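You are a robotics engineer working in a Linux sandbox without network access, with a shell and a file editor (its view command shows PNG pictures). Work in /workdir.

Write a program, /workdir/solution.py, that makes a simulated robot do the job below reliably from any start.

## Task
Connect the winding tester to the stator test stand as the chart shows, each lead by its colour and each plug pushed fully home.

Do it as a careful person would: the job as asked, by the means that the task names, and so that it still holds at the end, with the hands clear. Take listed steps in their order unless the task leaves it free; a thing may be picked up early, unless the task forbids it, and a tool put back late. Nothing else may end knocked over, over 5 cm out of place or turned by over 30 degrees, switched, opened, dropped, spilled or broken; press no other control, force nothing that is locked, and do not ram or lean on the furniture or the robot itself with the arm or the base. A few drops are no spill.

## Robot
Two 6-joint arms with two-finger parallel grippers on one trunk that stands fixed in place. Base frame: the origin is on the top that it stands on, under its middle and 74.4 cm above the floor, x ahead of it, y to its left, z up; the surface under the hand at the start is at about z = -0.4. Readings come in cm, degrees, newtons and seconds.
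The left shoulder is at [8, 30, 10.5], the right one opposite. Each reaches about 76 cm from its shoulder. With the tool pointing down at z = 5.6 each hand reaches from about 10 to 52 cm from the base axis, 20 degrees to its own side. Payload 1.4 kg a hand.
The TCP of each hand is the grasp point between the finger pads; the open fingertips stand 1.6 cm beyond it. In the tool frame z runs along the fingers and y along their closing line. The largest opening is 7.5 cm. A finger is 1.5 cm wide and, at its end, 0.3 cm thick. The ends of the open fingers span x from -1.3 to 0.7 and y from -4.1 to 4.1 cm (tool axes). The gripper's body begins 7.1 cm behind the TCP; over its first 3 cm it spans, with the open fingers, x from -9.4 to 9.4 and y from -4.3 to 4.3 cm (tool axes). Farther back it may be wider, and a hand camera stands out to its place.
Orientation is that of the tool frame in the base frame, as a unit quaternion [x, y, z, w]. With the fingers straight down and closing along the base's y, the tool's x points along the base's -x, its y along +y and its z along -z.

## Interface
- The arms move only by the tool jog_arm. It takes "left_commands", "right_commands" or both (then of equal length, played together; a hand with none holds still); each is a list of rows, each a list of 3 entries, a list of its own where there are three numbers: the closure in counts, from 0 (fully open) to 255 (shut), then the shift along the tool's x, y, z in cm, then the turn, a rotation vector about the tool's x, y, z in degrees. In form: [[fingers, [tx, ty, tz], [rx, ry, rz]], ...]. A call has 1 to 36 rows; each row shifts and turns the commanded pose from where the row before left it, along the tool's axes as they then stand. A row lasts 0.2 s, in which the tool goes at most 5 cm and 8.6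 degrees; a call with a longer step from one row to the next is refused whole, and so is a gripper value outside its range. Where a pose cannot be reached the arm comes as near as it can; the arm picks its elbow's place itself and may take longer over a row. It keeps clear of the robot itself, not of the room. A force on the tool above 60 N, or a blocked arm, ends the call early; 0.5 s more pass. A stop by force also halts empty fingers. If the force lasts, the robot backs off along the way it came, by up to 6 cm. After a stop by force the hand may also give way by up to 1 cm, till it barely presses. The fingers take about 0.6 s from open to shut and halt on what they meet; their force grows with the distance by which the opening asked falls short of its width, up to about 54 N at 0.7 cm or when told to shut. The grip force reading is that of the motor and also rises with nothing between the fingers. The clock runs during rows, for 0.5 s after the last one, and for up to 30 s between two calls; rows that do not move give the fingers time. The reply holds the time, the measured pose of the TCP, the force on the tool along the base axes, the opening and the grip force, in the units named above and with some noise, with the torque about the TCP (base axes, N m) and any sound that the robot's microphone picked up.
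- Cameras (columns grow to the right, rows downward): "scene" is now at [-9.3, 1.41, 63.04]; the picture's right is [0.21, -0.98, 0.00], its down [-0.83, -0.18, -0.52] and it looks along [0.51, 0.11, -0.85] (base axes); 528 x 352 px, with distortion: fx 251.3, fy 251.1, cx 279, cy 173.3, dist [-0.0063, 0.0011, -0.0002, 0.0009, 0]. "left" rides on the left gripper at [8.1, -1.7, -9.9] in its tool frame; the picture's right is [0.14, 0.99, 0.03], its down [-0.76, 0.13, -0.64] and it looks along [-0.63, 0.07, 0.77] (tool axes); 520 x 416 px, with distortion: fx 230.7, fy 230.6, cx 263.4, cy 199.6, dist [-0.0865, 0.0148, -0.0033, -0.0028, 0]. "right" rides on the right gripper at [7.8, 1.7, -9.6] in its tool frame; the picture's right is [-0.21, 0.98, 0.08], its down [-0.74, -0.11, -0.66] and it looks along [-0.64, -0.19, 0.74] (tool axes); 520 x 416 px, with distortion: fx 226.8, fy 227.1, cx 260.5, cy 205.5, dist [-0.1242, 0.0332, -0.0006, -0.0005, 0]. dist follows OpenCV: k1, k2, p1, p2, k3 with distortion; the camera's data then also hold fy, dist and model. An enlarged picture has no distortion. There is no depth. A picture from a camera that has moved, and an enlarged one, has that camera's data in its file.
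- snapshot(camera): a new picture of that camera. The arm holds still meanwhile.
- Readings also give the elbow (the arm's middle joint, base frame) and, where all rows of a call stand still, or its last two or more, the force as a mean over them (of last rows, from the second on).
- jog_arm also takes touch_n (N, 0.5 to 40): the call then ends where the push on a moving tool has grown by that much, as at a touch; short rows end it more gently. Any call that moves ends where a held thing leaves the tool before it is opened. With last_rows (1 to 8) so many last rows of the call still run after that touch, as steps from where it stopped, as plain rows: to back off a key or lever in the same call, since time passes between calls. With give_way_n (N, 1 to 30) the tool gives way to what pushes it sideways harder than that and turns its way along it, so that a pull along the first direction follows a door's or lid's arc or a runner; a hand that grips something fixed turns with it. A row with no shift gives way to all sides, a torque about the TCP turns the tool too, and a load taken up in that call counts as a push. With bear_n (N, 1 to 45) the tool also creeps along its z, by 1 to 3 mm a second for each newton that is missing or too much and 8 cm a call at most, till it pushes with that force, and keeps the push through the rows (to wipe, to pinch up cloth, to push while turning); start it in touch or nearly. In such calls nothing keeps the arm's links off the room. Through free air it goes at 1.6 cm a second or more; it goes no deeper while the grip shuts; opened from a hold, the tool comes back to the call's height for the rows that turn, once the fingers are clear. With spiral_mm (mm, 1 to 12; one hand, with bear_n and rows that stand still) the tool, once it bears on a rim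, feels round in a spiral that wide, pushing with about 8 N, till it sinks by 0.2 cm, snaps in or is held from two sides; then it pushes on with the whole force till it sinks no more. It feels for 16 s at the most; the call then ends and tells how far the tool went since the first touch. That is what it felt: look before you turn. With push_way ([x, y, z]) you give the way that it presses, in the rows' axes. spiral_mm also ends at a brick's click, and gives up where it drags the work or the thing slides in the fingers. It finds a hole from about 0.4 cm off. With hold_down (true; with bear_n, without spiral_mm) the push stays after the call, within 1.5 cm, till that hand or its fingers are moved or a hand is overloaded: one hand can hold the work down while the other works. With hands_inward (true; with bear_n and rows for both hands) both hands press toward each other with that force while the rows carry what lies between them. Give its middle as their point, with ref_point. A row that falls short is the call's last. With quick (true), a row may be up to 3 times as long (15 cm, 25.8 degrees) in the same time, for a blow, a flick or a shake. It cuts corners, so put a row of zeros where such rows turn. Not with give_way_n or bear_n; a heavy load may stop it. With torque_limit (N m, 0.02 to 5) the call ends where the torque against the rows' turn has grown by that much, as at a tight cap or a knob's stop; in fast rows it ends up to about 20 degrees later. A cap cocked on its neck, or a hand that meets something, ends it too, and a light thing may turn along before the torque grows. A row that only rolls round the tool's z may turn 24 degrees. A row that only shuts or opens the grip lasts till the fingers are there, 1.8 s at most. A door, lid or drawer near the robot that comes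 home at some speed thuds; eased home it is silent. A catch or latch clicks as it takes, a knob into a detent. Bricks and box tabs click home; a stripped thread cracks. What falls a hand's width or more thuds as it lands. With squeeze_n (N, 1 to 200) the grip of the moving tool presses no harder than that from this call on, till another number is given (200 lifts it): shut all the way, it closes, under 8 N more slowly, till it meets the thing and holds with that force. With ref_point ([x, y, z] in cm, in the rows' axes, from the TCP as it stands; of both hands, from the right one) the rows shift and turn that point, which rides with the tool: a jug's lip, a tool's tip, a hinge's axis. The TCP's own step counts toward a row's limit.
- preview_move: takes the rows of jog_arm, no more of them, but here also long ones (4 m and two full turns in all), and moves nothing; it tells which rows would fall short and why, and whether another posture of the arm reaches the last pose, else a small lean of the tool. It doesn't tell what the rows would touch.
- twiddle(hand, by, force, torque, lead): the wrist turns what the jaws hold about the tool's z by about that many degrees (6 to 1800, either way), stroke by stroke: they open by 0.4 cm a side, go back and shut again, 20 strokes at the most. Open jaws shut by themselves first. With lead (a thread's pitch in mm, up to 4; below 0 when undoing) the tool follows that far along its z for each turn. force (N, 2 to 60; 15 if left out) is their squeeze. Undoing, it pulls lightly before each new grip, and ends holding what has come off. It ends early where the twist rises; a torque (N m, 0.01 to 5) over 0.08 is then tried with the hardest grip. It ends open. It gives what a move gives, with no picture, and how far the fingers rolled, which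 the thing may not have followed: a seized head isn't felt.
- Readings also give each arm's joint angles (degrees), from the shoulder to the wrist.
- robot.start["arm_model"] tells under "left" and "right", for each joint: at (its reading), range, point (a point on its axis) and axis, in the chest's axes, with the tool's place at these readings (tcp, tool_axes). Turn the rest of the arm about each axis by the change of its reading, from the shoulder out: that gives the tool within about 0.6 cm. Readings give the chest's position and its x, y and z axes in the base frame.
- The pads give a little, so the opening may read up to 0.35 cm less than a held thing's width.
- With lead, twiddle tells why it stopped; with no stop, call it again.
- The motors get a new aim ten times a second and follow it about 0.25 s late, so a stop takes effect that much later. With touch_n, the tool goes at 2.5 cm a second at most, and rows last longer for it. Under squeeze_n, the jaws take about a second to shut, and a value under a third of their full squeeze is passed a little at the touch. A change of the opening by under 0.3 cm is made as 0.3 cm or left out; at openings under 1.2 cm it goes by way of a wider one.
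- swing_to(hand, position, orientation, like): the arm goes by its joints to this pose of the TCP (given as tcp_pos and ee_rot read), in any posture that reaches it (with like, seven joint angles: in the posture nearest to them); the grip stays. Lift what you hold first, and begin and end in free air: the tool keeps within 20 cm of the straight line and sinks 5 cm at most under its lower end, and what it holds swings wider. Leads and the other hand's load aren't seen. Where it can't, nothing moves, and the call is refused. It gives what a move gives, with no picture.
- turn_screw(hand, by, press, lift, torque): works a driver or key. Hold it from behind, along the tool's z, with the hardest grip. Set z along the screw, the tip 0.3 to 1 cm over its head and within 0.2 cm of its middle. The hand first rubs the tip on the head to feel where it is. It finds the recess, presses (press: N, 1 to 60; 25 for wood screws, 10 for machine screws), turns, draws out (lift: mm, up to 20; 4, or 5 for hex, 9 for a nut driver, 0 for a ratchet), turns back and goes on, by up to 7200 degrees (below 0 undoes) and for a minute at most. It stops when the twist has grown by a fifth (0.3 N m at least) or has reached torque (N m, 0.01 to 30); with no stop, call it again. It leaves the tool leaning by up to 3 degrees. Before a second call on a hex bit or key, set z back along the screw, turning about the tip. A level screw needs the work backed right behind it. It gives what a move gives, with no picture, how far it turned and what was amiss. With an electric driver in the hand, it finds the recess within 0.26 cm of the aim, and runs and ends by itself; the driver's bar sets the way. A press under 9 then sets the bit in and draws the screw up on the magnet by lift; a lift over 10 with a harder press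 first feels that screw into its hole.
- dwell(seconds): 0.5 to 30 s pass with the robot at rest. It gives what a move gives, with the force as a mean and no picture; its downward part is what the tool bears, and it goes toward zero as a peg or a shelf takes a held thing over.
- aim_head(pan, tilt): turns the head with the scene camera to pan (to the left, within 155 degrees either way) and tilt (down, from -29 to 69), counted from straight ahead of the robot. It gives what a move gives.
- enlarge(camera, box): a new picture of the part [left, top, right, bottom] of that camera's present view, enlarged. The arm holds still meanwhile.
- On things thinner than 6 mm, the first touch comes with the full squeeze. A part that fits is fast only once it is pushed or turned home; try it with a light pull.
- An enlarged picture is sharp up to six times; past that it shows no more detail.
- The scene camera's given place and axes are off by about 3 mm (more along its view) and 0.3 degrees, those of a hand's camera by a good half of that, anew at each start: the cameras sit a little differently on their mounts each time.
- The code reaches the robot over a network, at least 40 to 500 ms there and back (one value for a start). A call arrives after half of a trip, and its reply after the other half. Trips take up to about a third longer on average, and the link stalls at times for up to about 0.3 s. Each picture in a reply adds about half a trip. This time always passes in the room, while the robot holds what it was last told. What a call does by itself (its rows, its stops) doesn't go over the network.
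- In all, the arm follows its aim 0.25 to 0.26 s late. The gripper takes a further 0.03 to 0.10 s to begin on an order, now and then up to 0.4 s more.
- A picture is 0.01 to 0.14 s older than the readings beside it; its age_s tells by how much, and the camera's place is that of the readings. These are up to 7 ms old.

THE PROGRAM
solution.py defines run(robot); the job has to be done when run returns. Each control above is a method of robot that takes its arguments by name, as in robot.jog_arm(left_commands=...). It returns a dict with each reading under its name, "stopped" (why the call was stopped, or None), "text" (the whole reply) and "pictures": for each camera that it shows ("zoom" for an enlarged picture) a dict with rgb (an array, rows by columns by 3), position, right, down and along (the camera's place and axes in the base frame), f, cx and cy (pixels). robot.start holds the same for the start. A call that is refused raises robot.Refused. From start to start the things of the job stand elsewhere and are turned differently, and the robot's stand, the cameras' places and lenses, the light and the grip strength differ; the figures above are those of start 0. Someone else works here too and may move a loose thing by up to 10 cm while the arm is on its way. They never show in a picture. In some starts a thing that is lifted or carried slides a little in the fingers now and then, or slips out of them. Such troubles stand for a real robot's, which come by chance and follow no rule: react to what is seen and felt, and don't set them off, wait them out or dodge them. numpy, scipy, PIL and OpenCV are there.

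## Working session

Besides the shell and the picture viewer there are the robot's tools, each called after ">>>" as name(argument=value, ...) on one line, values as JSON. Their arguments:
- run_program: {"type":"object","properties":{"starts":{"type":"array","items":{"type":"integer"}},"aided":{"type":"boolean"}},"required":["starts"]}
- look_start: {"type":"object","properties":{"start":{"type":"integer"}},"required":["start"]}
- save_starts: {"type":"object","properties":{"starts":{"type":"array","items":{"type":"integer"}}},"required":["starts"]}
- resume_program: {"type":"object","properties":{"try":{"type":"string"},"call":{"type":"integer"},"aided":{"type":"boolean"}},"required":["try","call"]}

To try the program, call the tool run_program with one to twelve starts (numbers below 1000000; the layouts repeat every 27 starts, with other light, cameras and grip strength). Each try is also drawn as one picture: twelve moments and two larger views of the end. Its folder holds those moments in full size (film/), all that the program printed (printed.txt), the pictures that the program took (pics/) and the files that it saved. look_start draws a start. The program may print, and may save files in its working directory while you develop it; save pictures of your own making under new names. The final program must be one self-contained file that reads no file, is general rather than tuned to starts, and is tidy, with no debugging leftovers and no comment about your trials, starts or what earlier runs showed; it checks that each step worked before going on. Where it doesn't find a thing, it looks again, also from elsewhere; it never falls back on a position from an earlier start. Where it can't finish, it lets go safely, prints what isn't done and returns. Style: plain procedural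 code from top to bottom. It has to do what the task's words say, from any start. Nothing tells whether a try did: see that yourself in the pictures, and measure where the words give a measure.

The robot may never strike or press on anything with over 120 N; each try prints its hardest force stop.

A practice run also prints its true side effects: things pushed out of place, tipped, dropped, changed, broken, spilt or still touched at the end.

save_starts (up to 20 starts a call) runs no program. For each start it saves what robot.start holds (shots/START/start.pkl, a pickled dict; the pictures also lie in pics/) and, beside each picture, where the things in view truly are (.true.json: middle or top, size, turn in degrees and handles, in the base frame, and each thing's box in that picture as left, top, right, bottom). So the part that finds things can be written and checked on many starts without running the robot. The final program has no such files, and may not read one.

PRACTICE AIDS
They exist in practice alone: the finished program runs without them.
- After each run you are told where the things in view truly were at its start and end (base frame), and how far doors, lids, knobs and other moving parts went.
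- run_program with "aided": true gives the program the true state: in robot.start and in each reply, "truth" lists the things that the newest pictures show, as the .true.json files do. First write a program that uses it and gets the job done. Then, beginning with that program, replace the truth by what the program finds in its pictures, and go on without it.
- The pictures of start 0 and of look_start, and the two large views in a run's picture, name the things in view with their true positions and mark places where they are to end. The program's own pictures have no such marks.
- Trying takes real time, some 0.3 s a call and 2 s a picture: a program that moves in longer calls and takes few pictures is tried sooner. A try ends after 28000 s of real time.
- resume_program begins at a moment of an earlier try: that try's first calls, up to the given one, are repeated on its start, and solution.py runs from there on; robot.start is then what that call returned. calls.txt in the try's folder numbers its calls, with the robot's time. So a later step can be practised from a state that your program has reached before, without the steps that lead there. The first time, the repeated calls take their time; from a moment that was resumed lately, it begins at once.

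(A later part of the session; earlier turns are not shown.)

```bash
cd /workdir && wc -l parts/* && cat parts/10_head.py parts/40_arms.py
```

```text
   194 parts/10_head.py
   173 parts/20_panels.py
   192 parts/30_plugs.py
   362 parts/40_arms.py
   160 parts/50_looking.py
    84 parts/55_chart.py
   253 parts/60_handling.py
   312 parts/70_plugging.py
   112 parts/80_freeing.py
   155 parts/90_job.py
  1997 total
"""Connect the winding tester to the stator test stand as the chart shows.

Lengths are in cm and angles in degrees. A pose is a pair (position, 3 x 3 axes).
The sizes of the things are nominal; the scale seen at the sockets multiplies them.
"""
import itertools
import re

import cv2
import numpy as np
from scipy import ndimage
from scipy.optimize import least_squares, linear_sum_assignment
from scipy.spatial.distance import cdist
from scipy.spatial.transform import Rotation

HANDS = ("left", "right")
OTHER = {"left": "right", "right": "left"}
SIDE = {"left": 1.0, "right": -1.0}
COLOURS = ("red", "yellow", "blue", "black", "green")
TINTS = {"red": (1.05, -0.1), "yellow": (0.17, -1.2), "blue": (-0.45, 0.55), "green": (-0.8, -0.55)}
UP = np.array([0.0, 0.0, 1.0])

SOCKET_PITCH = 4.445
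SOCKET_HEIGHT = 3.89
DISC_RADIUS = 0.88
DEVICE_WIDTH = 24.0
DEVICE_DEPTH = 13.0
PANEL_HEIGHT = {"tester": 11.2, "stand": 7.4}
STATOR_MIDDLE = np.array([7.95, 0.0, 8.1])
STATOR_RADIUS = 6.5
# The blocks that make up a device: front, rear, width and height. The stand has a panel, a foot, wires and the stator.
BLOCKS = {"tester": [(0, DEVICE_DEPTH, DEVICE_WIDTH, PANEL_HEIGHT["tester"])],
          "stand": [(0, 2.3, DEVICE_WIDTH, PANEL_HEIGHT["stand"]), (0, DEVICE_DEPTH, DEVICE_WIDTH, 1.5),
                    (1.0, 3.5, 19.0, 10.0), (3.5, DEVICE_DEPTH, 2 * STATOR_RADIUS, STATOR_MIDDLE[2] + STATOR_RADIUS)]}
PLUG_HALF = np.array([1.667, 0.695, 0.695])
PLUG_ROUNDING = 0.3
PIN_LENGTH = 1.76
CABLE_LENGTH = 46.0

FULL_OPENING = 7.5
FINGER_CORNER = np.array([0.5, 0.0, 1.5])
PAD = np.array([-0.2, 0.0, 1.05])
FINGER_RIDGES = np.array([(x, y, -1.0) for x in (0, -1) for y in (-0.33, 0.33)])
FINGER_SLOPE = ((0, 1.33, 3.1, 4.9, 5.64, 6.2, 6.6), (1.13, 2.43, 4.3, 5.93, 6.9, 8.2, 9.9))
FRICTION = np.array([0.35, 0.8, 0.85, 1.0, 0.55, 0.45])
STIFFNESS = np.radians([80.0, 80.0, 80.0, 10.0, 10.0, 10.0])
ARM_DOUBT = np.array([1.0, 1.0, 1.0, 2.5, 2.0, 2.5, 0.5, 0.4, 0.4, 0.15, 0.15, 0.15, 0.7, 0.7, 0.7])
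STRAIGHT_ELBOW = 24.0
PARKED = (26.0, 42.0, 25.0)
BENCH_MIDDLE = (28.0, 0.0)
PLUGGING_TILT = 41.0
PLUGGING_PAD = np.array([-0.2, 0.0, 1.02])
PICK_OPENING = 2.6
HOVER = 5.5
MOST_STRAIN = 20.0
SNAG_LAG = 5.0
PULLING_LAG = 16.0
BRACING = 7.0
MOST_STEPS = 45
PUSHES = (4, 6, 8, 10, 12, 14, 16, 18, 20, 22, 24, 26, 28, 30, 32, 34)
WIGGLE = ((0, 0), (2.5, 0), (-2.5, 0), (0, 0), (0, 1.5), (0, -1.5), (0, 0))
HOLE_SEARCH = ((0, 0), (0, 0), (0, 0), (0, 0.1), (0, -0.1), (0, 0), (0.12, 0), (-0.12, 0), (0, 0.25), (0, -0.25))

HEAD_POSES = ((0, 55), (0, 46), (15, 62), (-15, 62))
MAP_X = (4.0, 64.0)
MAP_Y = (-56.0, 54.0)
MAP_RES = 10.0
PRINT_RES = 20.0
PIXEL_ORIGIN = 0.5


# ---------------------------------------------------------------- geometry

def unit(v):
    return np.asarray(v, float) / np.linalg.norm(v, axis=-1, keepdims=True)


def turn(vector):
    return Rotation.from_rotvec(np.radians(vector)).as_matrix()


def turn_vector(axes):
    return np.degrees(Rotation.from_matrix(axes).as_rotvec())


def heading(direction):
    return np.degrees(np.arctan2(direction[1], direction[0]))


def wrap(angle):
    return (angle + 180.0) % 360.0 - 180.0


def chain(outer, inner):
    return outer[0] + outer[1] @ inner[0], outer[1] @ inner[1]


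def invert(pose):
    return -pose[1].T @ pose[0], pose[1].T


def place(pose, points):
    return pose[0] + np.asarray(points, float) @ pose[1].T


def nudge(pose, change):
    """The pose shifted along and turned about its own axes."""
    return chain(pose, (np.asarray(change[:3], float), turn(change[3:])))


def gap(pose, goal):
    """Shift and turn, in the outer axes, that lead from the pose to the goal."""
    return np.r_[goal[0] - pose[0], turn_vector(goal[1] @ pose[1].T)]


# ---------------------------------------------------------------- pictures

def as_view(picture):
    axes = np.array([picture["right"], picture["down"], picture["along"]], float).T
    return {"image": np.asarray(picture["rgb"], np.float32),
            "pose": (np.array(picture["position"], float), Rotation.from_matrix(axes).as_matrix()),
            "f": np.array([picture["f"], picture.get("fy", picture["f"])], float),
            "centre": np.array([picture["cx"], picture["cy"]], float) - PIXEL_ORIGIN,
            "dist": picture.get("dist")}


def project(view, points):
    local = (np.asarray(points, float) - view["pose"][0]) @ view["pose"][1]
    depth = np.maximum(local[..., 2], 1e-3)
    x, y = np.clip(local[..., 0] / depth, -50, 50), np.clip(local[..., 1] / depth, -50, 50)
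    if view["dist"] is not None:
        k1, k2, p1, p2, k3 = view["dist"]
        r2 = np.minimum(x * x + y * y, 3.0)
        radial = 1 + r2 * (k1 + r2 * (k2 + r2 * k3))
        x, y = (x * radial + 2 * p1 * x * y + p2 * (r2 + 2 * x * x),
                y * radial + p1 * (r2 + 2 * y * y) + 2 * p2 * x * y)
    return np.stack([x, y], -1) * view["f"] + view["centre"]


def resample(view, points):
    """The picture's colours at a grid of points, and how far inside the picture each lies."""
    pixels = project(view, points).astype(np.float32)
    rows, columns = view["image"].shape[:2]
    inside = np.minimum(pixels, [columns - 1, rows - 1] - pixels).min(-1)
    pixels = np.clip(pixels, -2, max(rows, columns) + 2)
    image = cv2.remap(view["image"], pixels, None, cv2.INTER_CUBIC, borderMode=cv2.BORDER_REPLICATE)
    return np.clip(image, 0, 255), inside


def sample(image, pixels):
    """Bilinear samples at an array of (column, row) pairs."""
    pixels = np.asarray(pixels, np.float32)
    flat = pixels.reshape(-1, pixels.shape[-2], 2)
    values = cv2.remap(image, flat, None, cv2.INTER_LINEAR, borderMode=cv2.BORDER_REPLICATE)
    return values.reshape(pixels.shape[:-1] + image.shape[2:])


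def blur(image, sigma):
    return cv2.GaussianBlur(image, (0, 0), sigma)


def map_points(height):
    x, y = np.meshgrid(np.arange(MAP_X[1], MAP_X[0], -1 / MAP_RES),
                       np.arange(MAP_Y[1], MAP_Y[0], -1 / MAP_RES), indexing="ij")
    return np.stack([x, y, np.full_like(x, height)], -1)


def map_pixels(points):
    points = np.asarray(points, float)
    return np.stack([MAP_Y[1] - points[..., 1], MAP_X[1] - points[..., 0]], -1) * MAP_RES


def table_map(views, height):
    """The pictures laid together on a level plane, as if seen from above."""
    points = map_points(height)
    image = np.zeros(points.shape, np.float32)
    best = np.full(points.shape[:2], -1e9)
    for view in views:
        part, inside = resample(view, points)
        image[inside > best] = part[inside > best]
        best = np.maximum(best, inside)
    return image, best > 0


def peak_offset(before, at, after):
    """Where the parabola through three samples peaks, counted from the middle one."""
    return np.clip(0.5 * (after - before) / np.maximum(2 * at - before - after, 1e-9), -1, 1)


def circle(count):
    angles = np.arange(count) * 2 * np.pi / count
    return np.stack([np.cos(angles), np.sin(angles)], -1)


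# ---------------------------------------------------------------- the arms
# Each arm has the maker's model, in which rows are commanded, and a fitted one,
# which tells where the hand truly is among the things that the head camera has seen.

def read_pose(reply, hand):
    return np.array(reply[f"{hand}_tcp_pos"], float), Rotation.from_quat(reply[f"{hand}_ee_rot"]).as_matrix()


def new_arm(start, hand):
    given = start["arm_model"][hand]
    chest = np.array(start["chest position"], float), np.array(start["chest axes"], float).T
    moving = np.linalg.norm(given["axis"], axis=1) > 0.5
    tool = np.array(given["tcp"], float), Rotation.from_matrix(np.transpose(given["tool_axes"])).as_matrix()
    model = {"at": np.array(given["at"])[moving], "range": np.array(given["range"])[moving],
             "points": place(chest, given["point"])[moving],
             "axes": unit(np.array(given["axis"])[moving] @ chest[1].T), "tool": chain(chest, tool)}
    model["range"][2, 0] = STRAIGHT_ELBOW
    return {"model": model, "fitted": model, "moving": moving, "sightings": [],
            "mount": chain(invert(read_pose(start, hand)), as_view(start["pictures"][hand])["pose"]),
            "aim": model["at"], "lead": np.outer([-1, 1], FRICTION), "gauged": False,
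            "opening": FULL_OPENING, "held": None, "most_lag": SNAG_LAG, "tried": []}


def link_frames(model, joints):
    """For rows of joint angles: the tool's poses, and each joint's places and axes."""
    joints = np.atleast_2d(joints)
    position, axes = np.zeros((len(joints), 3)), np.eye(3)
    anchors, hinges = [], []
    for axis, point, angles in zip(model["axes"], model["points"], (joints - model["at"]).T):
        anchors.append(position + axes @ point)
        axes = axes @ turn(np.outer(angles, axis))
        hinges.append(axes @ axis)
        position = anchors[-1] - axes @ point
    return chain((position, axes), model["tool"]), np.array(anchors), np.array(hinges)


def forward(model, joints):
    """For rows of joint angles: the tool's positions, its axes, and their change with each joint."""
    (position, axes), anchors, hinges = link_frames(model, joints)
    shifts = np.radians(np.cross(hinges, position - anchors))
    return position, axes, np.concatenate([shifts, hinges], -1).transpose(1, 2, 0)


def pose_at(model, joints):
    position, axes, _ = forward(model, joints)
    return position[0], axes[0]


def solve(model, poses):
    """Joint angles for a list of tool poses, and how many degrees each keeps from the joints' limits."""
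    positions, axes = np.array([pose[0] for pose in poses]), np.array([pose[1] for pose in poses])
    joints = np.tile(model["at"], (len(poses), 1))
    low, high = model["range"].T
    for _ in range(30):
        position, turned, rates = forward(model, joints)
        error = np.c_[positions - position, turn_vector(axes @ turned.transpose(0, 2, 1))]
        if np.abs(error).max() < 1e-3:
            break
        back = rates.transpose(0, 2, 1)
        step = np.linalg.solve(back @ rates + 1e-4 * np.eye(6), back @ error[..., None])[..., 0]
        joints = joints + step / np.maximum(np.abs(step).max(1, keepdims=True) / 20, 1)
        joints = np.c_[np.clip(joints, low, high)[:, :5], wrap(joints[:, 5])]
    room = np.minimum(joints - low, high - joints).min(1)
    return joints, np.where(np.abs(error).max(1) < 0.05, room, -90.0)


def read_joints(cell, hand):
    """The joint readings, sharpened by the finer reading of the tool's position."""
    arm = cell[hand]
    joints = np.array(cell["reply"][f"{hand}_joint angles"], float)[arm["moving"]]
    position, _, rates = forward(arm["model"], joints)
    return joints + np.linalg.pinv(rates[0, :3]) @ (read_pose(cell["reply"], hand)[0] - position[0])


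def tool_pose(cell, hand):
    return pose_at(cell[hand]["fitted"], read_joints(cell, hand))


def hand_axes(yaw, tilt, lean=0.0):
    """Fingers down, their sloping side facing yaw, their tips swung forward by tilt and leftward by lean."""
    return turn([0, 0, yaw]) @ turn([lean, 0, 0]) @ turn([0, 180 - tilt, 0])


def add_sighting(cell, hand, camera):
    """Refits the arm's model to one more sighting of where its camera truly is."""
    arm = cell[hand]
    arm["sightings"].append((read_joints(cell, hand), chain(camera, invert(arm["mount"]))))
    joints, tools = zip(*arm["sightings"])

    def fitted(errors):
        model, shift = arm["model"], errors[6:9]
        return {**model, "at": model["at"] - errors[:6], "points": model["points"] + shift,
                "tool": nudge((model["tool"][0] + shift, model["tool"][1]), errors[9:])}

    def misfit(errors):
        position, axes, _ = forward(fitted(errors), joints)
        shifts = np.array([tool[0] for tool in tools]) - position
        turns = turn_vector(np.array([tool[1] for tool in tools]) @ axes.transpose(0, 2, 1))
        return np.r_[np.arcsinh(np.r_[shifts / 0.15, turns / 0.4]).ravel(), errors / ARM_DOUBT]

    fit = least_squares(misfit, np.zeros(15))
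    note("arm fit", hand, fit.x, fit.cost)  #DBG
    arm["fitted"] = fitted(fit.x)


def rows_through(arm, aims):
    poses = list(zip(*forward(arm["model"], [arm["aim"], *aims])[:2]))
    closure = round(255 * (1 - arm["opening"] / FULL_OPENING))
    steps = [chain(invert(before), after) for before, after in zip(poses, poses[1:])]
    return [[closure, shift.round(6).tolist(), turn_vector(axes).round(6).tolist()] for shift, axes in steps]


def jog(cell, hand, aims, **options):
    """Gives the arm these aims, one a row. False if the robot refused, stopped it or let it fall short."""
    arm = cell[hand]
    for first in range(0, len(aims), 36):
        part = aims[first:first + 36]
        try:
            reply = cell["reply"] = cell["robot"].jog_arm(**{f"{hand}_commands": rows_through(arm, part)}, **options)
        except cell["robot"].Refused:
            note("!! REFUSED")  #DBG
            return False
        cell["snaps"] += "snap" in str(reply.get("heard"))
        for l in [l for l in reply["text"].splitlines() if not l.startswith(("left_", "right_", "chest", "head", "time", "stops so")) and "allow a turn" not in l and "so far" not in l]: note("SAYS", l)  #DBG
        short = re.search(r"out of reach.*?row (\d+)", reply["text"])
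        if reply["stopped"]:
            note("STOPPED", hand, reply["stopped"])  #DBG
            for each in HANDS:
                cell[each].update(aim=read_joints(cell, each), gauged=False)
            return False
        if short:
            arm.update(aim=np.mean([arm["aim"], *part][int(short[1]) - 1:int(short[1]) + 1], axis=0), gauged=False)
            return False
        arm["aim"] = part[-1]
    note("    drive", hand[0], len(aims), "q", read_joints(cell, hand).round(), "lead", aims[-1] - read_joints(cell, hand), "tcp", reply[hand + "_tcp_pos"], "F", reply[hand + "_contact_force"], "w", reply[hand + "_width"])  #DBG
    return True


def paced(arm, path, pace):
    """Aims, pace cm apart, that lead from the present one through these joint angles."""
    aims = []
    for first, last in zip([arm["aim"], *path], path):
        position, axes, _ = forward(arm["model"], np.linspace(first, last, 60))
        turns = np.linalg.norm(turn_vector(axes[1:] @ axes[:-1].transpose(0, 2, 1)), axis=1)
        cost = np.r_[0, np.cumsum(np.maximum(np.linalg.norm(np.diff(position, axis=0), axis=1) / pace,
                                             turns / min(7.5, 3 * pace)) + 1e-9)]
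        marks = np.linspace(0, cost[-1], int(np.ceil(cost[-1])) + 1)[1:]
        aims.extend(first + np.outer(np.interp(marks, cost, np.linspace(0, 1, 60)), last - first))
    return aims


def drive(cell, hand, path, pace=3.0, rest=0):
    """Leads the arm's aim through these joint angles and rests some rows. False if the robot stopped it."""
    aims = [cell[hand]["aim"], *paced(cell[hand], path, pace)]
    return jog(cell, hand, aims[1:] + aims[-1:] * rest)


def carry(cell, hand, path, pace):
    """Like drive, in short stages. Where the lead holds the hand back, the hand gives way and stops."""
    arm = cell[hand]
    aims = [arm["aim"], *paced(arm, path, pace)]
    stage = max(round(4.5 / pace), 2)
    for first in range(1, len(aims), stage):
        if not jog(cell, hand, aims[first:first + stage]):
            return False
        if np.abs(arm["aim"] - read_joints(cell, hand)).max() > arm["most_lag"]:
            note("!! SNAG", (arm["aim"] - read_joints(cell, hand)).round())  #DBG
            jog(cell, hand, aims[max(first - stage - 1, 0):first + stage][::-1])
            return False
    return True


def set_fingers(cell, hand, opening):
    """Opens or shuts the fingers and tells the width that they come to."""
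    cell[hand]["opening"] = opening
    drive(cell, hand, [], rest=4)
    return cell["reply"][f"{hand}_width"]


def leads(arm, ways):
    """How far the aim has to run ahead of each joint that is to turn this way (-1, 0 or 1)."""
    return arm["lead"].mean(0) + ways * (arm["lead"][1] - arm["lead"][0]) / 2


def strain(arm, joints, point, force):
    """How far the aim has to lie beyond the joints for a point of the tool to bear on something with this force."""
    _, axes, rates = forward(arm["fitted"], joints)
    beyond = rates[0].T @ np.r_[np.degrees(force), np.cross(axes[0] @ point, force)] / 100 / STIFFNESS
    return beyond / max(np.abs(beyond).max() / MOST_STRAIN, 1)


def relax(cell, hand, share=1.0, pace=2.0):
    """Brings the arm's aim back to where the arm is, or by a share of the way there."""
    arm = cell[hand]
    return drive(cell, hand, [arm["aim"] + share * (read_joints(cell, hand) + leads(arm, 0) - arm["aim"])], pace, rest=1)


def move(cell, hand, path, pace=3.0):
    """Like drive, but makes up for the joints' friction."""
    corners = np.array([read_joints(cell, hand), *path])
    ways = np.clip(np.diff(corners, axis=0) / 0.3, -1, 1)
    aims = corners + leads(cell[hand], 0.85 * np.r_[ways[:1], ways])
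    return carry(cell, hand, aims, pace) if cell[hand]["held"] else drive(cell, hand, aims, pace, rest=2)


def settle(cell, hand, goal, within, free):
    """Creeps up on these joint angles till no joint leaves the tool off by more than within cm.

    What is left over in free air tells the joints' friction in this posture."""
    arm = cell[hand]
    levers = np.maximum(np.linalg.norm(forward(arm["model"], goal)[2][0, :3], axis=0), 0.1)
    for _ in range(2):
        before = read_joints(cell, hand)
        ways = np.sign(goal - before) * (np.abs(goal - before) * levers > within)
        if not ways.any():
            break
        aim = np.where(ways, goal, before) + leads(arm, ways)
        if not drive(cell, hand, [before + leads(arm, 0), aim], rest=3):
            break
        ahead = aim - read_joints(cell, hand)
        note("  settle", hand, goal - before, "->", goal - read_joints(cell, hand), "lead", ahead)  #DBG
        for row, way in enumerate((-1, 1)):
            learnt = np.clip(ahead, way * FRICTION - 1.0, way * FRICTION + 1.0)
            arm["lead"][row] += np.where(free & (ways == way), 0.8 * (learnt - arm["lead"][row]), 0)


def gauge(cell, hand):
    """Rocks all joints in free air to learn their friction and where the robot's aim lies."""
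    arm = cell[hand]
    middle, rock = arm["aim"], 4.0 * np.array([1, 1, -1, 1, 1, 1])
    behind = []
    for way in (1, -1):
        if not drive(cell, hand, [middle - way * rock / 2, middle + way * rock], pace=1.0, rest=3):
            return
        behind.append(arm["aim"] - read_joints(cell, hand))
    arm.update(aim=arm["aim"] - np.mean(behind, axis=0), gauged=True,
               lead=np.outer([-1, 1], np.abs(behind[0] - behind[1]) / 2))
    note("gauge", hand, np.mean(behind, axis=0), arm["lead"][1])  #DBG


# ---------------------------------------------------------------- keeping clear

def hand_cloud(arm, opening):
    """Points on the fingers, the gripper's body, its motor and its camera, in the tool's frame."""
    points = []
    for up in np.arange(0, 6.7, 1.1):
        ahead = np.interp(up, *FINGER_SLOPE)
        points += [(FINGER_CORNER[0] - along, side * (opening / 2 + 0.3 + 0.33 * up), FINGER_CORNER[2] - up)
                   for along in (0, ahead / 2, ahead) for side in (-1, 1)]
    points += itertools.product((-9.4, -6, -3, 0), (-4.6, 0, 4.6), (-5.5, -9.5))
    points += [(3.3 * x - 4.4, 3.3 * y, z) for x, y in circle(6) for z in (-14, -20)]
    points += list(place(arm["mount"], list(itertools.product((-1.6, 1.6), (-1.6, 1.6), (0, -2.6)))))
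    return np.array(points, float)


def on_device(device, points):
    """Where points lie that are given in nominal sizes, from the middle of the panel's lower edge."""
    return place(device["pose"], (np.asarray(points) - SOCKET_HEIGHT * UP) * device["scale"])


def device_boxes(device):
    """Boxes (pose, low corner, high corner) that hold a device and the plugs in it."""
    boxes = [([front, -width / 2, 0], [rear, width / 2, top]) for front, rear, width, top in BLOCKS[device["kind"]]]
    for colour in device["plugged"]:
        socket = np.array([0, (2 - device["sockets"][colour]) * SOCKET_PITCH, SOCKET_HEIGHT])
        boxes.append((socket - PLUG_HALF * [2, 1, 1], socket + PLUG_HALF * [0, 1, 1]))
    return [(device["pose"], *((np.array(box) - SOCKET_HEIGHT * UP) * device["scale"])) for box in boxes]


def box_distance(box, points):
    local = place(invert(box[0]), points)
    beyond = np.maximum(box[1] - local, local - box[2])
    return np.linalg.norm(np.maximum(beyond, 0), axis=-1) + np.minimum(beyond.max(-1), 0)


def room_at(cell, points):
    """How far points are from the devices, the trunk and the arms' feet."""
    distances = [box_distance(box, points) for device in cell["devices"].values() for box in device_boxes(device)]
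    distances.append(np.linalg.norm(points[..., :2], axis=-1) - 7.0)
    for hand in HANDS:
        foot = cell[hand]["model"]["points"][0]
        distances.append(np.maximum(np.linalg.norm((points - foot)[..., :2], axis=-1) - 6.5, points[..., 2] - 16))
    return np.min(distances, axis=0)


def arm_cloud(arm, joints, opening):
    """For rows of joint angles, balls (centres and radii) that stand for the links, the hand and its plug."""
    (position, axes), anchors, _ = link_frames(arm["fitted"], joints)
    cloud = hand_cloud(arm, opening)
    if arm["held"]:
        cloud = np.r_[cloud, place(arm["held"], [[PLUG_HALF[0] + PIN_LENGTH, 0, 0]])]
    links = np.concatenate([np.linspace(anchors[2], anchors[3], 8), anchors[4:]]).transpose(1, 0, 2)
    return (np.concatenate([position[:, None] + cloud @ axes.transpose(0, 2, 1), links], axis=1),
            np.r_[np.zeros(len(cloud)), np.linspace(6.5, 4.0, 8), 4.0, 4.0])


def clearance(cell, hand, joints, opening):
    """For rows of joint angles, how near the arm and its plug come to anything but the bench."""
    other = cell[OTHER[hand]]
    centres, radii = arm_cloud(cell[hand], joints, opening)
    beside = arm_cloud(other, read_joints(cell, OTHER[hand]), other["opening"])
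    return np.minimum((room_at(cell, centres) - radii).min(1), cloud_gap((centres, radii), beside))


def cloud_gap(moving, standing):
    """For each posture of one arm, how near it comes to the other, allowing for the space between the balls."""
    return np.array([(cdist(centres, standing[0][0]) - moving[1][:, None] - standing[1]).min() - 2.0
                     for centres in moving[0]])


def shifted(pose, shift):
    return pose[0] + shift, pose[1]


def travel(cell, hand, goal, pace=3.5):
    """Takes the tool to a pose, on the lowest way that keeps clear. False if it didn't get there."""
    arm = cell[hand]
    here, now = tool_pose(cell, hand), read_joints(cell, hand)
    best = -np.inf, None
    for rise, back in ((0, 0), (3, 0), (2, 4), (7, 0), (6, 7), (12, 0), (12, 7), (18, 0)):
        top = min(here[0][2], goal[0][2]) + rise
        vias = [shifted(pose, [-back, 0, max(top - pose[0][2], 0)]) for pose in (here, goal)] if rise else []
        path, room = solve(arm["fitted"], vias + [goal])
        if room[-1] < 0:
            return False
        path[room < 0] = np.clip(path[room < 0], *(arm["model"]["range"] + [3, -3]).T)
        fine = np.concatenate([np.linspace(first, last, 25) for first, last in zip([now, *path], path)])
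        clear = clearance(cell, hand, fine, arm["opening"])
        heights = forward(arm["fitted"], fine)[0][:, 2]
        spare = min(clear.min() - min(2.5, clear[0], clear[-1]),
                    heights.min() - min(cell["table"] + 6, heights[0], heights[-1])) - 0.7 * (room.min() < 0)
        if spare > best[0]:
            best = spare, path
        if spare > -0.3:
            break
    note("  travel", hand, best[0], rise, room.min(), goal[0])  #DBG
    return best[0] > -2.0 and move(cell, hand, best[1], pace)


def glide(cell, hand, goal, pace=1.5, within=None):
    """Takes the tool to a pose in a straight line. False if it didn't get there."""
    here = tool_pose(cell, hand)
    change = gap(here, goal)
    count = int(max(np.linalg.norm(change[:3]) / 5, np.linalg.norm(change[3:]) / 10)) + 1
    path, room = solve(cell[hand]["fitted"], [(here[0] + share * change[:3], turn(share * change[3:]) @ here[1])
                                              for share in np.arange(1, count + 1) / count])
    if room.min() < 0 or not move(cell, hand, path, pace):
        return False
    if within:
        settle(cell, hand, path[-1], within, goal[0][2] > cell["table"] + 3)
    return True


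def park(cell, hand):
    """Takes a hand up and out of the head camera's view of the work."""
    goal = np.array(PARKED) * [1, SIDE[hand], 1], hand_axes(30 * SIDE[hand], 35)
    if np.linalg.norm(tool_pose(cell, hand)[0] - goal[0]) > 5:
        travel(cell, hand, goal, 4.5)
    if not cell[hand]["gauged"]:
        gauge(cell, hand)
```

```bash
cd /workdir && cat parts/60_handling.py
```

```text
# ---------------------------------------------------------------- picking up and laying down
# A grip is the tool's pose in the frame of a plug that lies on the bench.

def grip_pose(cell, axes, along=0.0):
    """The grip whose pads lie that far ahead of their place for plugging, with the fingertips clear of the bench."""
    tips = np.array([FINGER_CORNER + [-x, side * (PICK_OPENING / 2 + 0.3), 0]
                     for x in (0, FINGER_SLOPE[1][0]) for side in (-1, 1)]) @ axes.T
    x, _, z = PLUGGING_PAD - axes @ PAD
    return np.array([x + along, -tips[:, 1].mean(), max(z, 0.05 - tips[:, 2].min()) - PLUG_HALF[2] * cell["scale"]]), axes


def plugging_grip(cell):
    """Leaning back so far that the gripper stays behind the plug's front."""
    return grip_pose(cell, hand_axes(0, PLUGGING_TILT))


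def ease(cell, hand, tools):
    """For each pose of the tool, from 0 to 1, how easily the hand gets there; below 0 if it doesn't."""
    joints, room = solve(cell[hand]["fitted"], tools)
    return np.minimum(np.minimum((room - 3) / 12, (clearance(cell, hand, joints, PICK_OPENING) - 0.3) / 1.5), 1)


def times_tried(cell, hand, tools):
    """For each pose of the tool, how often the hand has gone there for a plug since the last one went home."""
    return np.array([sum(np.linalg.norm(tool[0] - tried[0]) < 3 and np.trace(tool[1].T @ tried[1]) > 2.88
                         for tried in cell[hand]["tried"]) for tool in tools])


def meets_body(cell, hand, tool):
    """Whether the robot would stop the hand short of this pose, to keep it off its own body."""
    arm = cell[hand]
    rows = rows_through(arm, solve(arm["fitted"], [raised(tool, HOVER), shifted(tool, [-0.5, 0, -0.3])])[0])
    text = cell["robot"].preview_move(**{f"{hand}_commands": rows})["text"]
    if "every" not in text: note("preview", text)  #DBG
    return bool(re.search(r"row 2: [^;)]*body", text))


def ready_to_plug(cell, hand, colour, plug):
    """Whether the hand can take the plug with the plugging grip where it lies."""
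    tool = chain(plug, plugging_grip(cell))
    around = place(plug, list(itertools.product(np.arange(-2, 2.1, 0.5), np.arange(-1.5, 1.6, 0.5), [0])))
    room = sample(room_on_bench(cell, colour), map_pixels(around)).min()
    note("ready?", ease(cell, hand, [tool, shifted(tool, HOVER * UP)]), room)  #DBG
    return (room > 0.4 and ease(cell, hand, [tool, shifted(tool, HOVER * UP)]).min() > 0.2
            and not times_tried(cell, hand, [tool])[0] and not meets_body(cell, hand, tool))


def choose_grip(cell, wanted, colour, plug):
    """Merit, hand and grip of the best way to pick a plug up, the wanted hand first; None if there's none."""
    styles = np.array(list(itertools.product((0, 180), (-28, -14, 0, 14, 28, 42), (-24, -12, 0, 12, 24),
                                             (-0.4, 0, 0.3))))
    grips = [grip_pose(cell, hand_axes(flip, tilt, lean), along) for flip, tilt, lean, along in styles]
    tools = [chain(plug, grip) for grip in grips]
    fingers = np.array(list(itertools.product((-0.6, -0.2, 0.2), (-1.5, -1.1, 0, 1.1, 1.5), [0])))
    spots = place(plug, fingers + np.outer(styles[:, 3], [1, 0, 0])[:, None])
    room = sample(room_on_bench(cell, colour), map_pixels(spots))
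    merits = 2 * np.minimum(room, 0.4).mean(1) - np.abs(styles - [0, 14, 0, 0.3]) @ [0.008, 0.012, 0.04, 0.2]
    options = []
    for hand in HANDS:
        easy = np.minimum(ease(cell, hand, tools), ease(cell, hand, [raised(tool, HOVER) for tool in tools]))
        options += [(merit + each - 1.5 * (hand != wanted), hand, grip)
                    for merit, each, grip in zip(merits - times_tried(cell, hand, tools), easy, grips) if each > 0]
    while options:
        merit, hand, grip = max(options, key=lambda option: option[0])
        note("grip", merit, hand, styles[[g is grip for g in grips]])  #DBG
        if not meets_body(cell, hand, chain(plug, grip)):
            return merit, hand, grip
        options = [option for option in options if option[1] != hand or np.trace(option[2][1].T @ grip[1]) < 2.95]
    return None


def raised(tool, height):
    """The tool drawn up from a plug, without brushing it sideways."""
    across = tool[1][:, 1]
    return shifted(tool, height * unit(UP - across[2] * across))


def free_spots(cell, colour, plug):
    """Poses for laying a plug down, as positions and axes, and how awkward each is."""
    grid = np.array(list(itertools.product(np.arange(18, 42, 2), np.arange(-42, 43, 2), np.arange(-90, 91, 15))))
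    positions, axes = np.c_[grid[:, :2], np.full(len(grid), plug[0][2])], turn(np.outer(grid[:, 2], UP))
    around = np.array(list(itertools.product(np.arange(-3, 3.1), (-1.2, 0, 1.2), [0])))
    around = positions[:, None] + around @ axes.transpose(0, 2, 1)
    free = np.minimum(sample(room_on_bench(cell, colour), map_pixels(around)), room_at(cell, around) - 2).min(1)
    tail_shifts = positions - 8 * axes[:, :, 0] - place(plug, [-8, 0, 0])
    cost = (2 * np.maximum(2 - free, 0) ** 2 + 0.008 * np.abs(wrap(grid[:, 2] - heading(plug[1][:, 0])))
            + 0.08 * np.linalg.norm(tail_shifts, axis=1) + 0.1 * np.maximum(tail_shifts @ plug[1][:, 0], 0))
    for device in cell["devices"].values():
        for other in device["plugged"]:
            anchor = place(socket_pose(device, other, device["pose"]), [-6, 0, 0])
            cost += np.maximum(8 - np.linalg.norm(positions - anchor, axis=1), 0)
            if other == colour:
                span = np.linalg.norm(positions - 4 * axes[:, :, 0] - anchor, axis=1)
                cost += np.maximum(span - 0.82 * CABLE_LENGTH * cell["scale"], 0) ** 2
    return positions, axes, cost


def choose_spot(cell, hand, spots, taker, grips, spring):
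    """The least awkward spot where this hand can lay its plug and the taker can use one of the grips, or None.

    The cable may turn the plug by spring degrees once it is let go."""
    positions, axes, cost = spots
    for part in np.array_split(np.argsort(cost)[:np.sum(cost < cost.min() + 9)], 8):
        poses = list(zip(positions[part], axes[part]))
        if not poses:
            break
        laying = [ease(cell, hand, [shifted(chain(pose, invert(cell[hand]["held"])), rise * UP) for pose in poses])
                  for rise in (0, HOVER)]
        taking = [[ease(cell, taker, [chain(nudge(pose, [0, 0, 0, 0, 0, yaw]), grip) for pose in poses])
                   for yaw in {0, spring}] for grip in grips]
        easy = (np.minimum(np.min(laying, axis=0) + 0.25, np.max(taking, axis=0).min(0))
                - times_tried(cell, taker, [chain(pose, grips[0]) for pose in poses]))
        if easy.max() > 0.4:
            best = np.where(easy > 0.4, cost[part] - easy, np.inf).argmin()
            note("spot", poses[best][0], heading(poses[best][1][:, 0]), cost[part][best], easy[best])  #DBG
            return poses[best]
    note("!! NO SPOT")  #DBG
    return None


def sight_plug(cell, hand, colour, guess, search):
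    """The pose of a lying plug in the hand camera's picture, or None. The plug may be rolled onto its edge."""
    view = close_up(cell, hand, guess[0], 6 + 3 * search)
    doubt = [0.4 + search / 2, 0.4 + search / 2, 0.3, 12, 3, 3 + 5 * search]
    found, best = None, 0.4
    for roll, yaw in ((0, 0), (30, 0), (-30, 0), (0, 15), (0, -15)):
        pose, quality = fit_plug(cell, view, colour, guess, doubt, search, (roll, 0, yaw * search / 2))
        note("sight", colour, search, roll, yaw, "off", chain(invert(guess), pose)[0], turn_vector(guess[1].T @ pose[1]), quality)  #DBG
        merit = quality - 0.3 * max(abs(pose[0][2] - guess[0][2]) - 0.4, 0) - 0.05 * bool(roll or yaw)
        if merit > best:
            found, best = upright(pose), merit
        if best > 0.75:
            break
    STAT["merit"] = best  #DBG
    return found


def holds_plug(cell, hand):
    """Whether the fingers stand as wide as one plug."""
    return -0.3 < cell["reply"][f"{hand}_width"] - 2 * PLUG_HALF[1] * cell["scale"] < 0.15


def record_grip(cell, hand, plug):
    """Records how a plug that lies between the fingers sits in the hand once they have squared it up."""
    position, axes = chain(invert(tool_pose(cell, hand)), plug)
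    ahead, left = unit(axes[:, 0] * [1, 0, 1]), np.array([0, np.sign(axes[1, 1]), 0])
    cell[hand]["held"] = position * [1, 0, 1], np.array([ahead, left, np.cross(ahead, left)]).T
    note("rel", place(invert((position, axes)), PAD), np.degrees(np.arcsin(ahead[2])), cell["reply"][hand + "_contact_force"])  #DBG


def grasp(cell, hand, colour, guess, grip):
    """From close by, brings the fingers round a plug and shuts them. Tells where it lies, or None if they missed it."""
    arm = cell[hand]
    plug = sight_plug(cell, hand, colour, guess, 0.8) or guess
    tools = [chain(plug, grip), chain((plug[0], guess[1]), grip)]
    if not glide(cell, hand, tools[int(solve(arm["fitted"], tools)[1][0] < 3)], 0.7, within=0.12):
        return None
    plug = sight_plug(cell, hand, colour, plug, 0.5) or plug
    record_grip(cell, hand, plug)
    set_fingers(cell, hand, 0.0)
    if not holds_plug(cell, hand):
        note("TAKE FAILED", cell["reply"][hand + "_width"])  #DBG
        snapshot(cell, hand)  #DBG
        arm["held"] = None
    return arm["held"] and plug


def take(cell, hand, colour, plug, grip):
    """Goes to a plug and grips it. Tells where it lies, or None if it isn't in the hand."""
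    arm = cell[hand]
    arm["tried"].append(chain(plug, grip))
    arm["opening"] = PICK_OPENING + 1.0
    if not travel(cell, hand, raised(chain(plug, grip), HOVER)):
        return None
    plug = sight_plug(cell, hand, colour, plug, 2.0)
    if not plug or not glide(cell, hand, raised(chain(plug, grip), 2.4), within=0.15):
        note("TAKE FAILED", "unseen")  #DBG
        return None
    arm["opening"] = PICK_OPENING
    return grasp(cell, hand, colour, plug, grip)


def slip_out(cell, hand, colour, plug):
    """Draws a gripped plug lengthwise from under any cable that lies across it."""
    along = np.arange(-4.0, 3.6, 0.2)
    crossed = along[sample(room_on_bench(cell, colour), map_pixels(place(plug, np.outer(along, [1, 0, 0])))) < 0.3]
    if len(crossed):
        tool = tool_pose(cell, hand)
        fingers = place(invert(plug), place(tool, FINGER_CORNER * UP))[0]
        way = crossed[crossed > fingers].min() - 5.5 if crossed.max() > fingers else crossed.max() + 6.0
        note("!! slip", round(way, 1))  #DBG
        goal = shifted(tool, plug[1] @ [way, 0, 0.3])
        if ease(cell, hand, [goal])[0] > 0:
            glide(cell, hand, goal)


def lift(cell, hand, height=HOVER):
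    return glide(cell, hand, raised(tool_pose(cell, hand), height)) and holds_plug(cell, hand)


def set_down(cell, hand, spot):
    """Carries the plug to a spot on the bench and keeps hold of it."""
    goal = chain(spot, invert(cell[hand]["held"]))
    return (travel(cell, hand, shifted(goal, HOVER * UP), 2.5) and glide(cell, hand, goal, 1.0)
            and holds_plug(cell, hand))


def tip_back(cell, hand, colour):
    """Changes to the plugging grip: the lightly shut pads turn on the plug, which the bench keeps level."""
    arm, tool = cell[hand], tool_pose(cell, hand)
    plug = level(chain(tool, arm["held"]))
    tilt = np.degrees(np.arcsin(tool[1][:, 2] @ plug[1][:, 0]))
    pad = np.r_[place(tool, PAD)[:2], cell["table"] + PLUGGING_PAD[2]]
    turned = [plug[1] @ hand_axes(0, each) for each in (*np.linspace(tilt, PLUGGING_TILT + 9, 5), PLUGGING_TILT)]
    path, room = solve(arm["fitted"], [(pad - axes @ PAD, axes) for axes in turned])
    if room[-1] < 0:
        return False
    path = path[room >= 0]
    ways = np.clip(np.diff(path, axis=0, prepend=path[:1]) / 0.3, -1, 1)
    aims = path + leads(arm, ways) + [strain(arm, joints, PAD, plug[1] @ [1.5, 0, -6]) for joints in path]
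    tipped = jog(cell, hand, 3 * [arm["aim"]], squeeze_n=1) and drive(cell, hand, aims, 1.2, rest=1)
    note("pivot", tilt, room.min(), "pad", (place(tool_pose(cell, hand), PAD) - pad) @ plug[1], "grip", cell["reply"][hand + "_grip_force"], cell["reply"][hand + "_width"])  #DBG
    jog(cell, hand, 4 * [arm["aim"]], squeeze_n=200)
    along = place(invert(arm["held"]), PAD)[0]
    middle = np.r_[place(tool_pose(cell, hand), PAD)[:2], lying_height(cell)] - along * plug[1][:, 0]
    record_grip(cell, hand, (middle, plug[1]))
    return relax(cell, hand) and tipped and measure_held(cell, hand, colour)


def lay_ready(cell, hand, spots, taker, spring):
    """Carries the plug to one of the spots from which the taker can plug it in. False if it didn't get there."""
    spot = choose_spot(cell, hand, spots, taker, [plugging_grip(cell), grip_pose(cell, hand_axes(0, 14))], spring)
    note("!! laid")  #DBG
    return spot and set_down(cell, hand, spot)


def let_go(cell, hand):
    """Lays whatever the hand holds on the bench below it, opens the fingers and draws them up."""
    arm = cell[hand]
    if arm["held"] and cell["reply"][f"{hand}_width"] > 0.5:
        plug = chain(tool_pose(cell, hand), arm["held"])
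        backs = np.outer(np.arange(12), [-1, 0, 0])
        below = plug[0] * [1, 1, 0] + (lying_height(cell) + 0.3) * UP + backs
        best = np.minimum(room_at(cell, below), 7).argmax()
        glide(cell, hand, shifted(tool_pose(cell, hand), backs[best]))
        glide(cell, hand, shifted(tool_pose(cell, hand), (below[best] - plug[0]) * UP), 1.0)
    if arm["opening"] < PICK_OPENING:
        set_fingers(cell, hand, PICK_OPENING)
    arm["held"] = None
    if tool_pose(cell, hand)[0][2] < cell["table"] + HOVER:
        glide(cell, hand, raised(tool_pose(cell, hand), HOVER))
```

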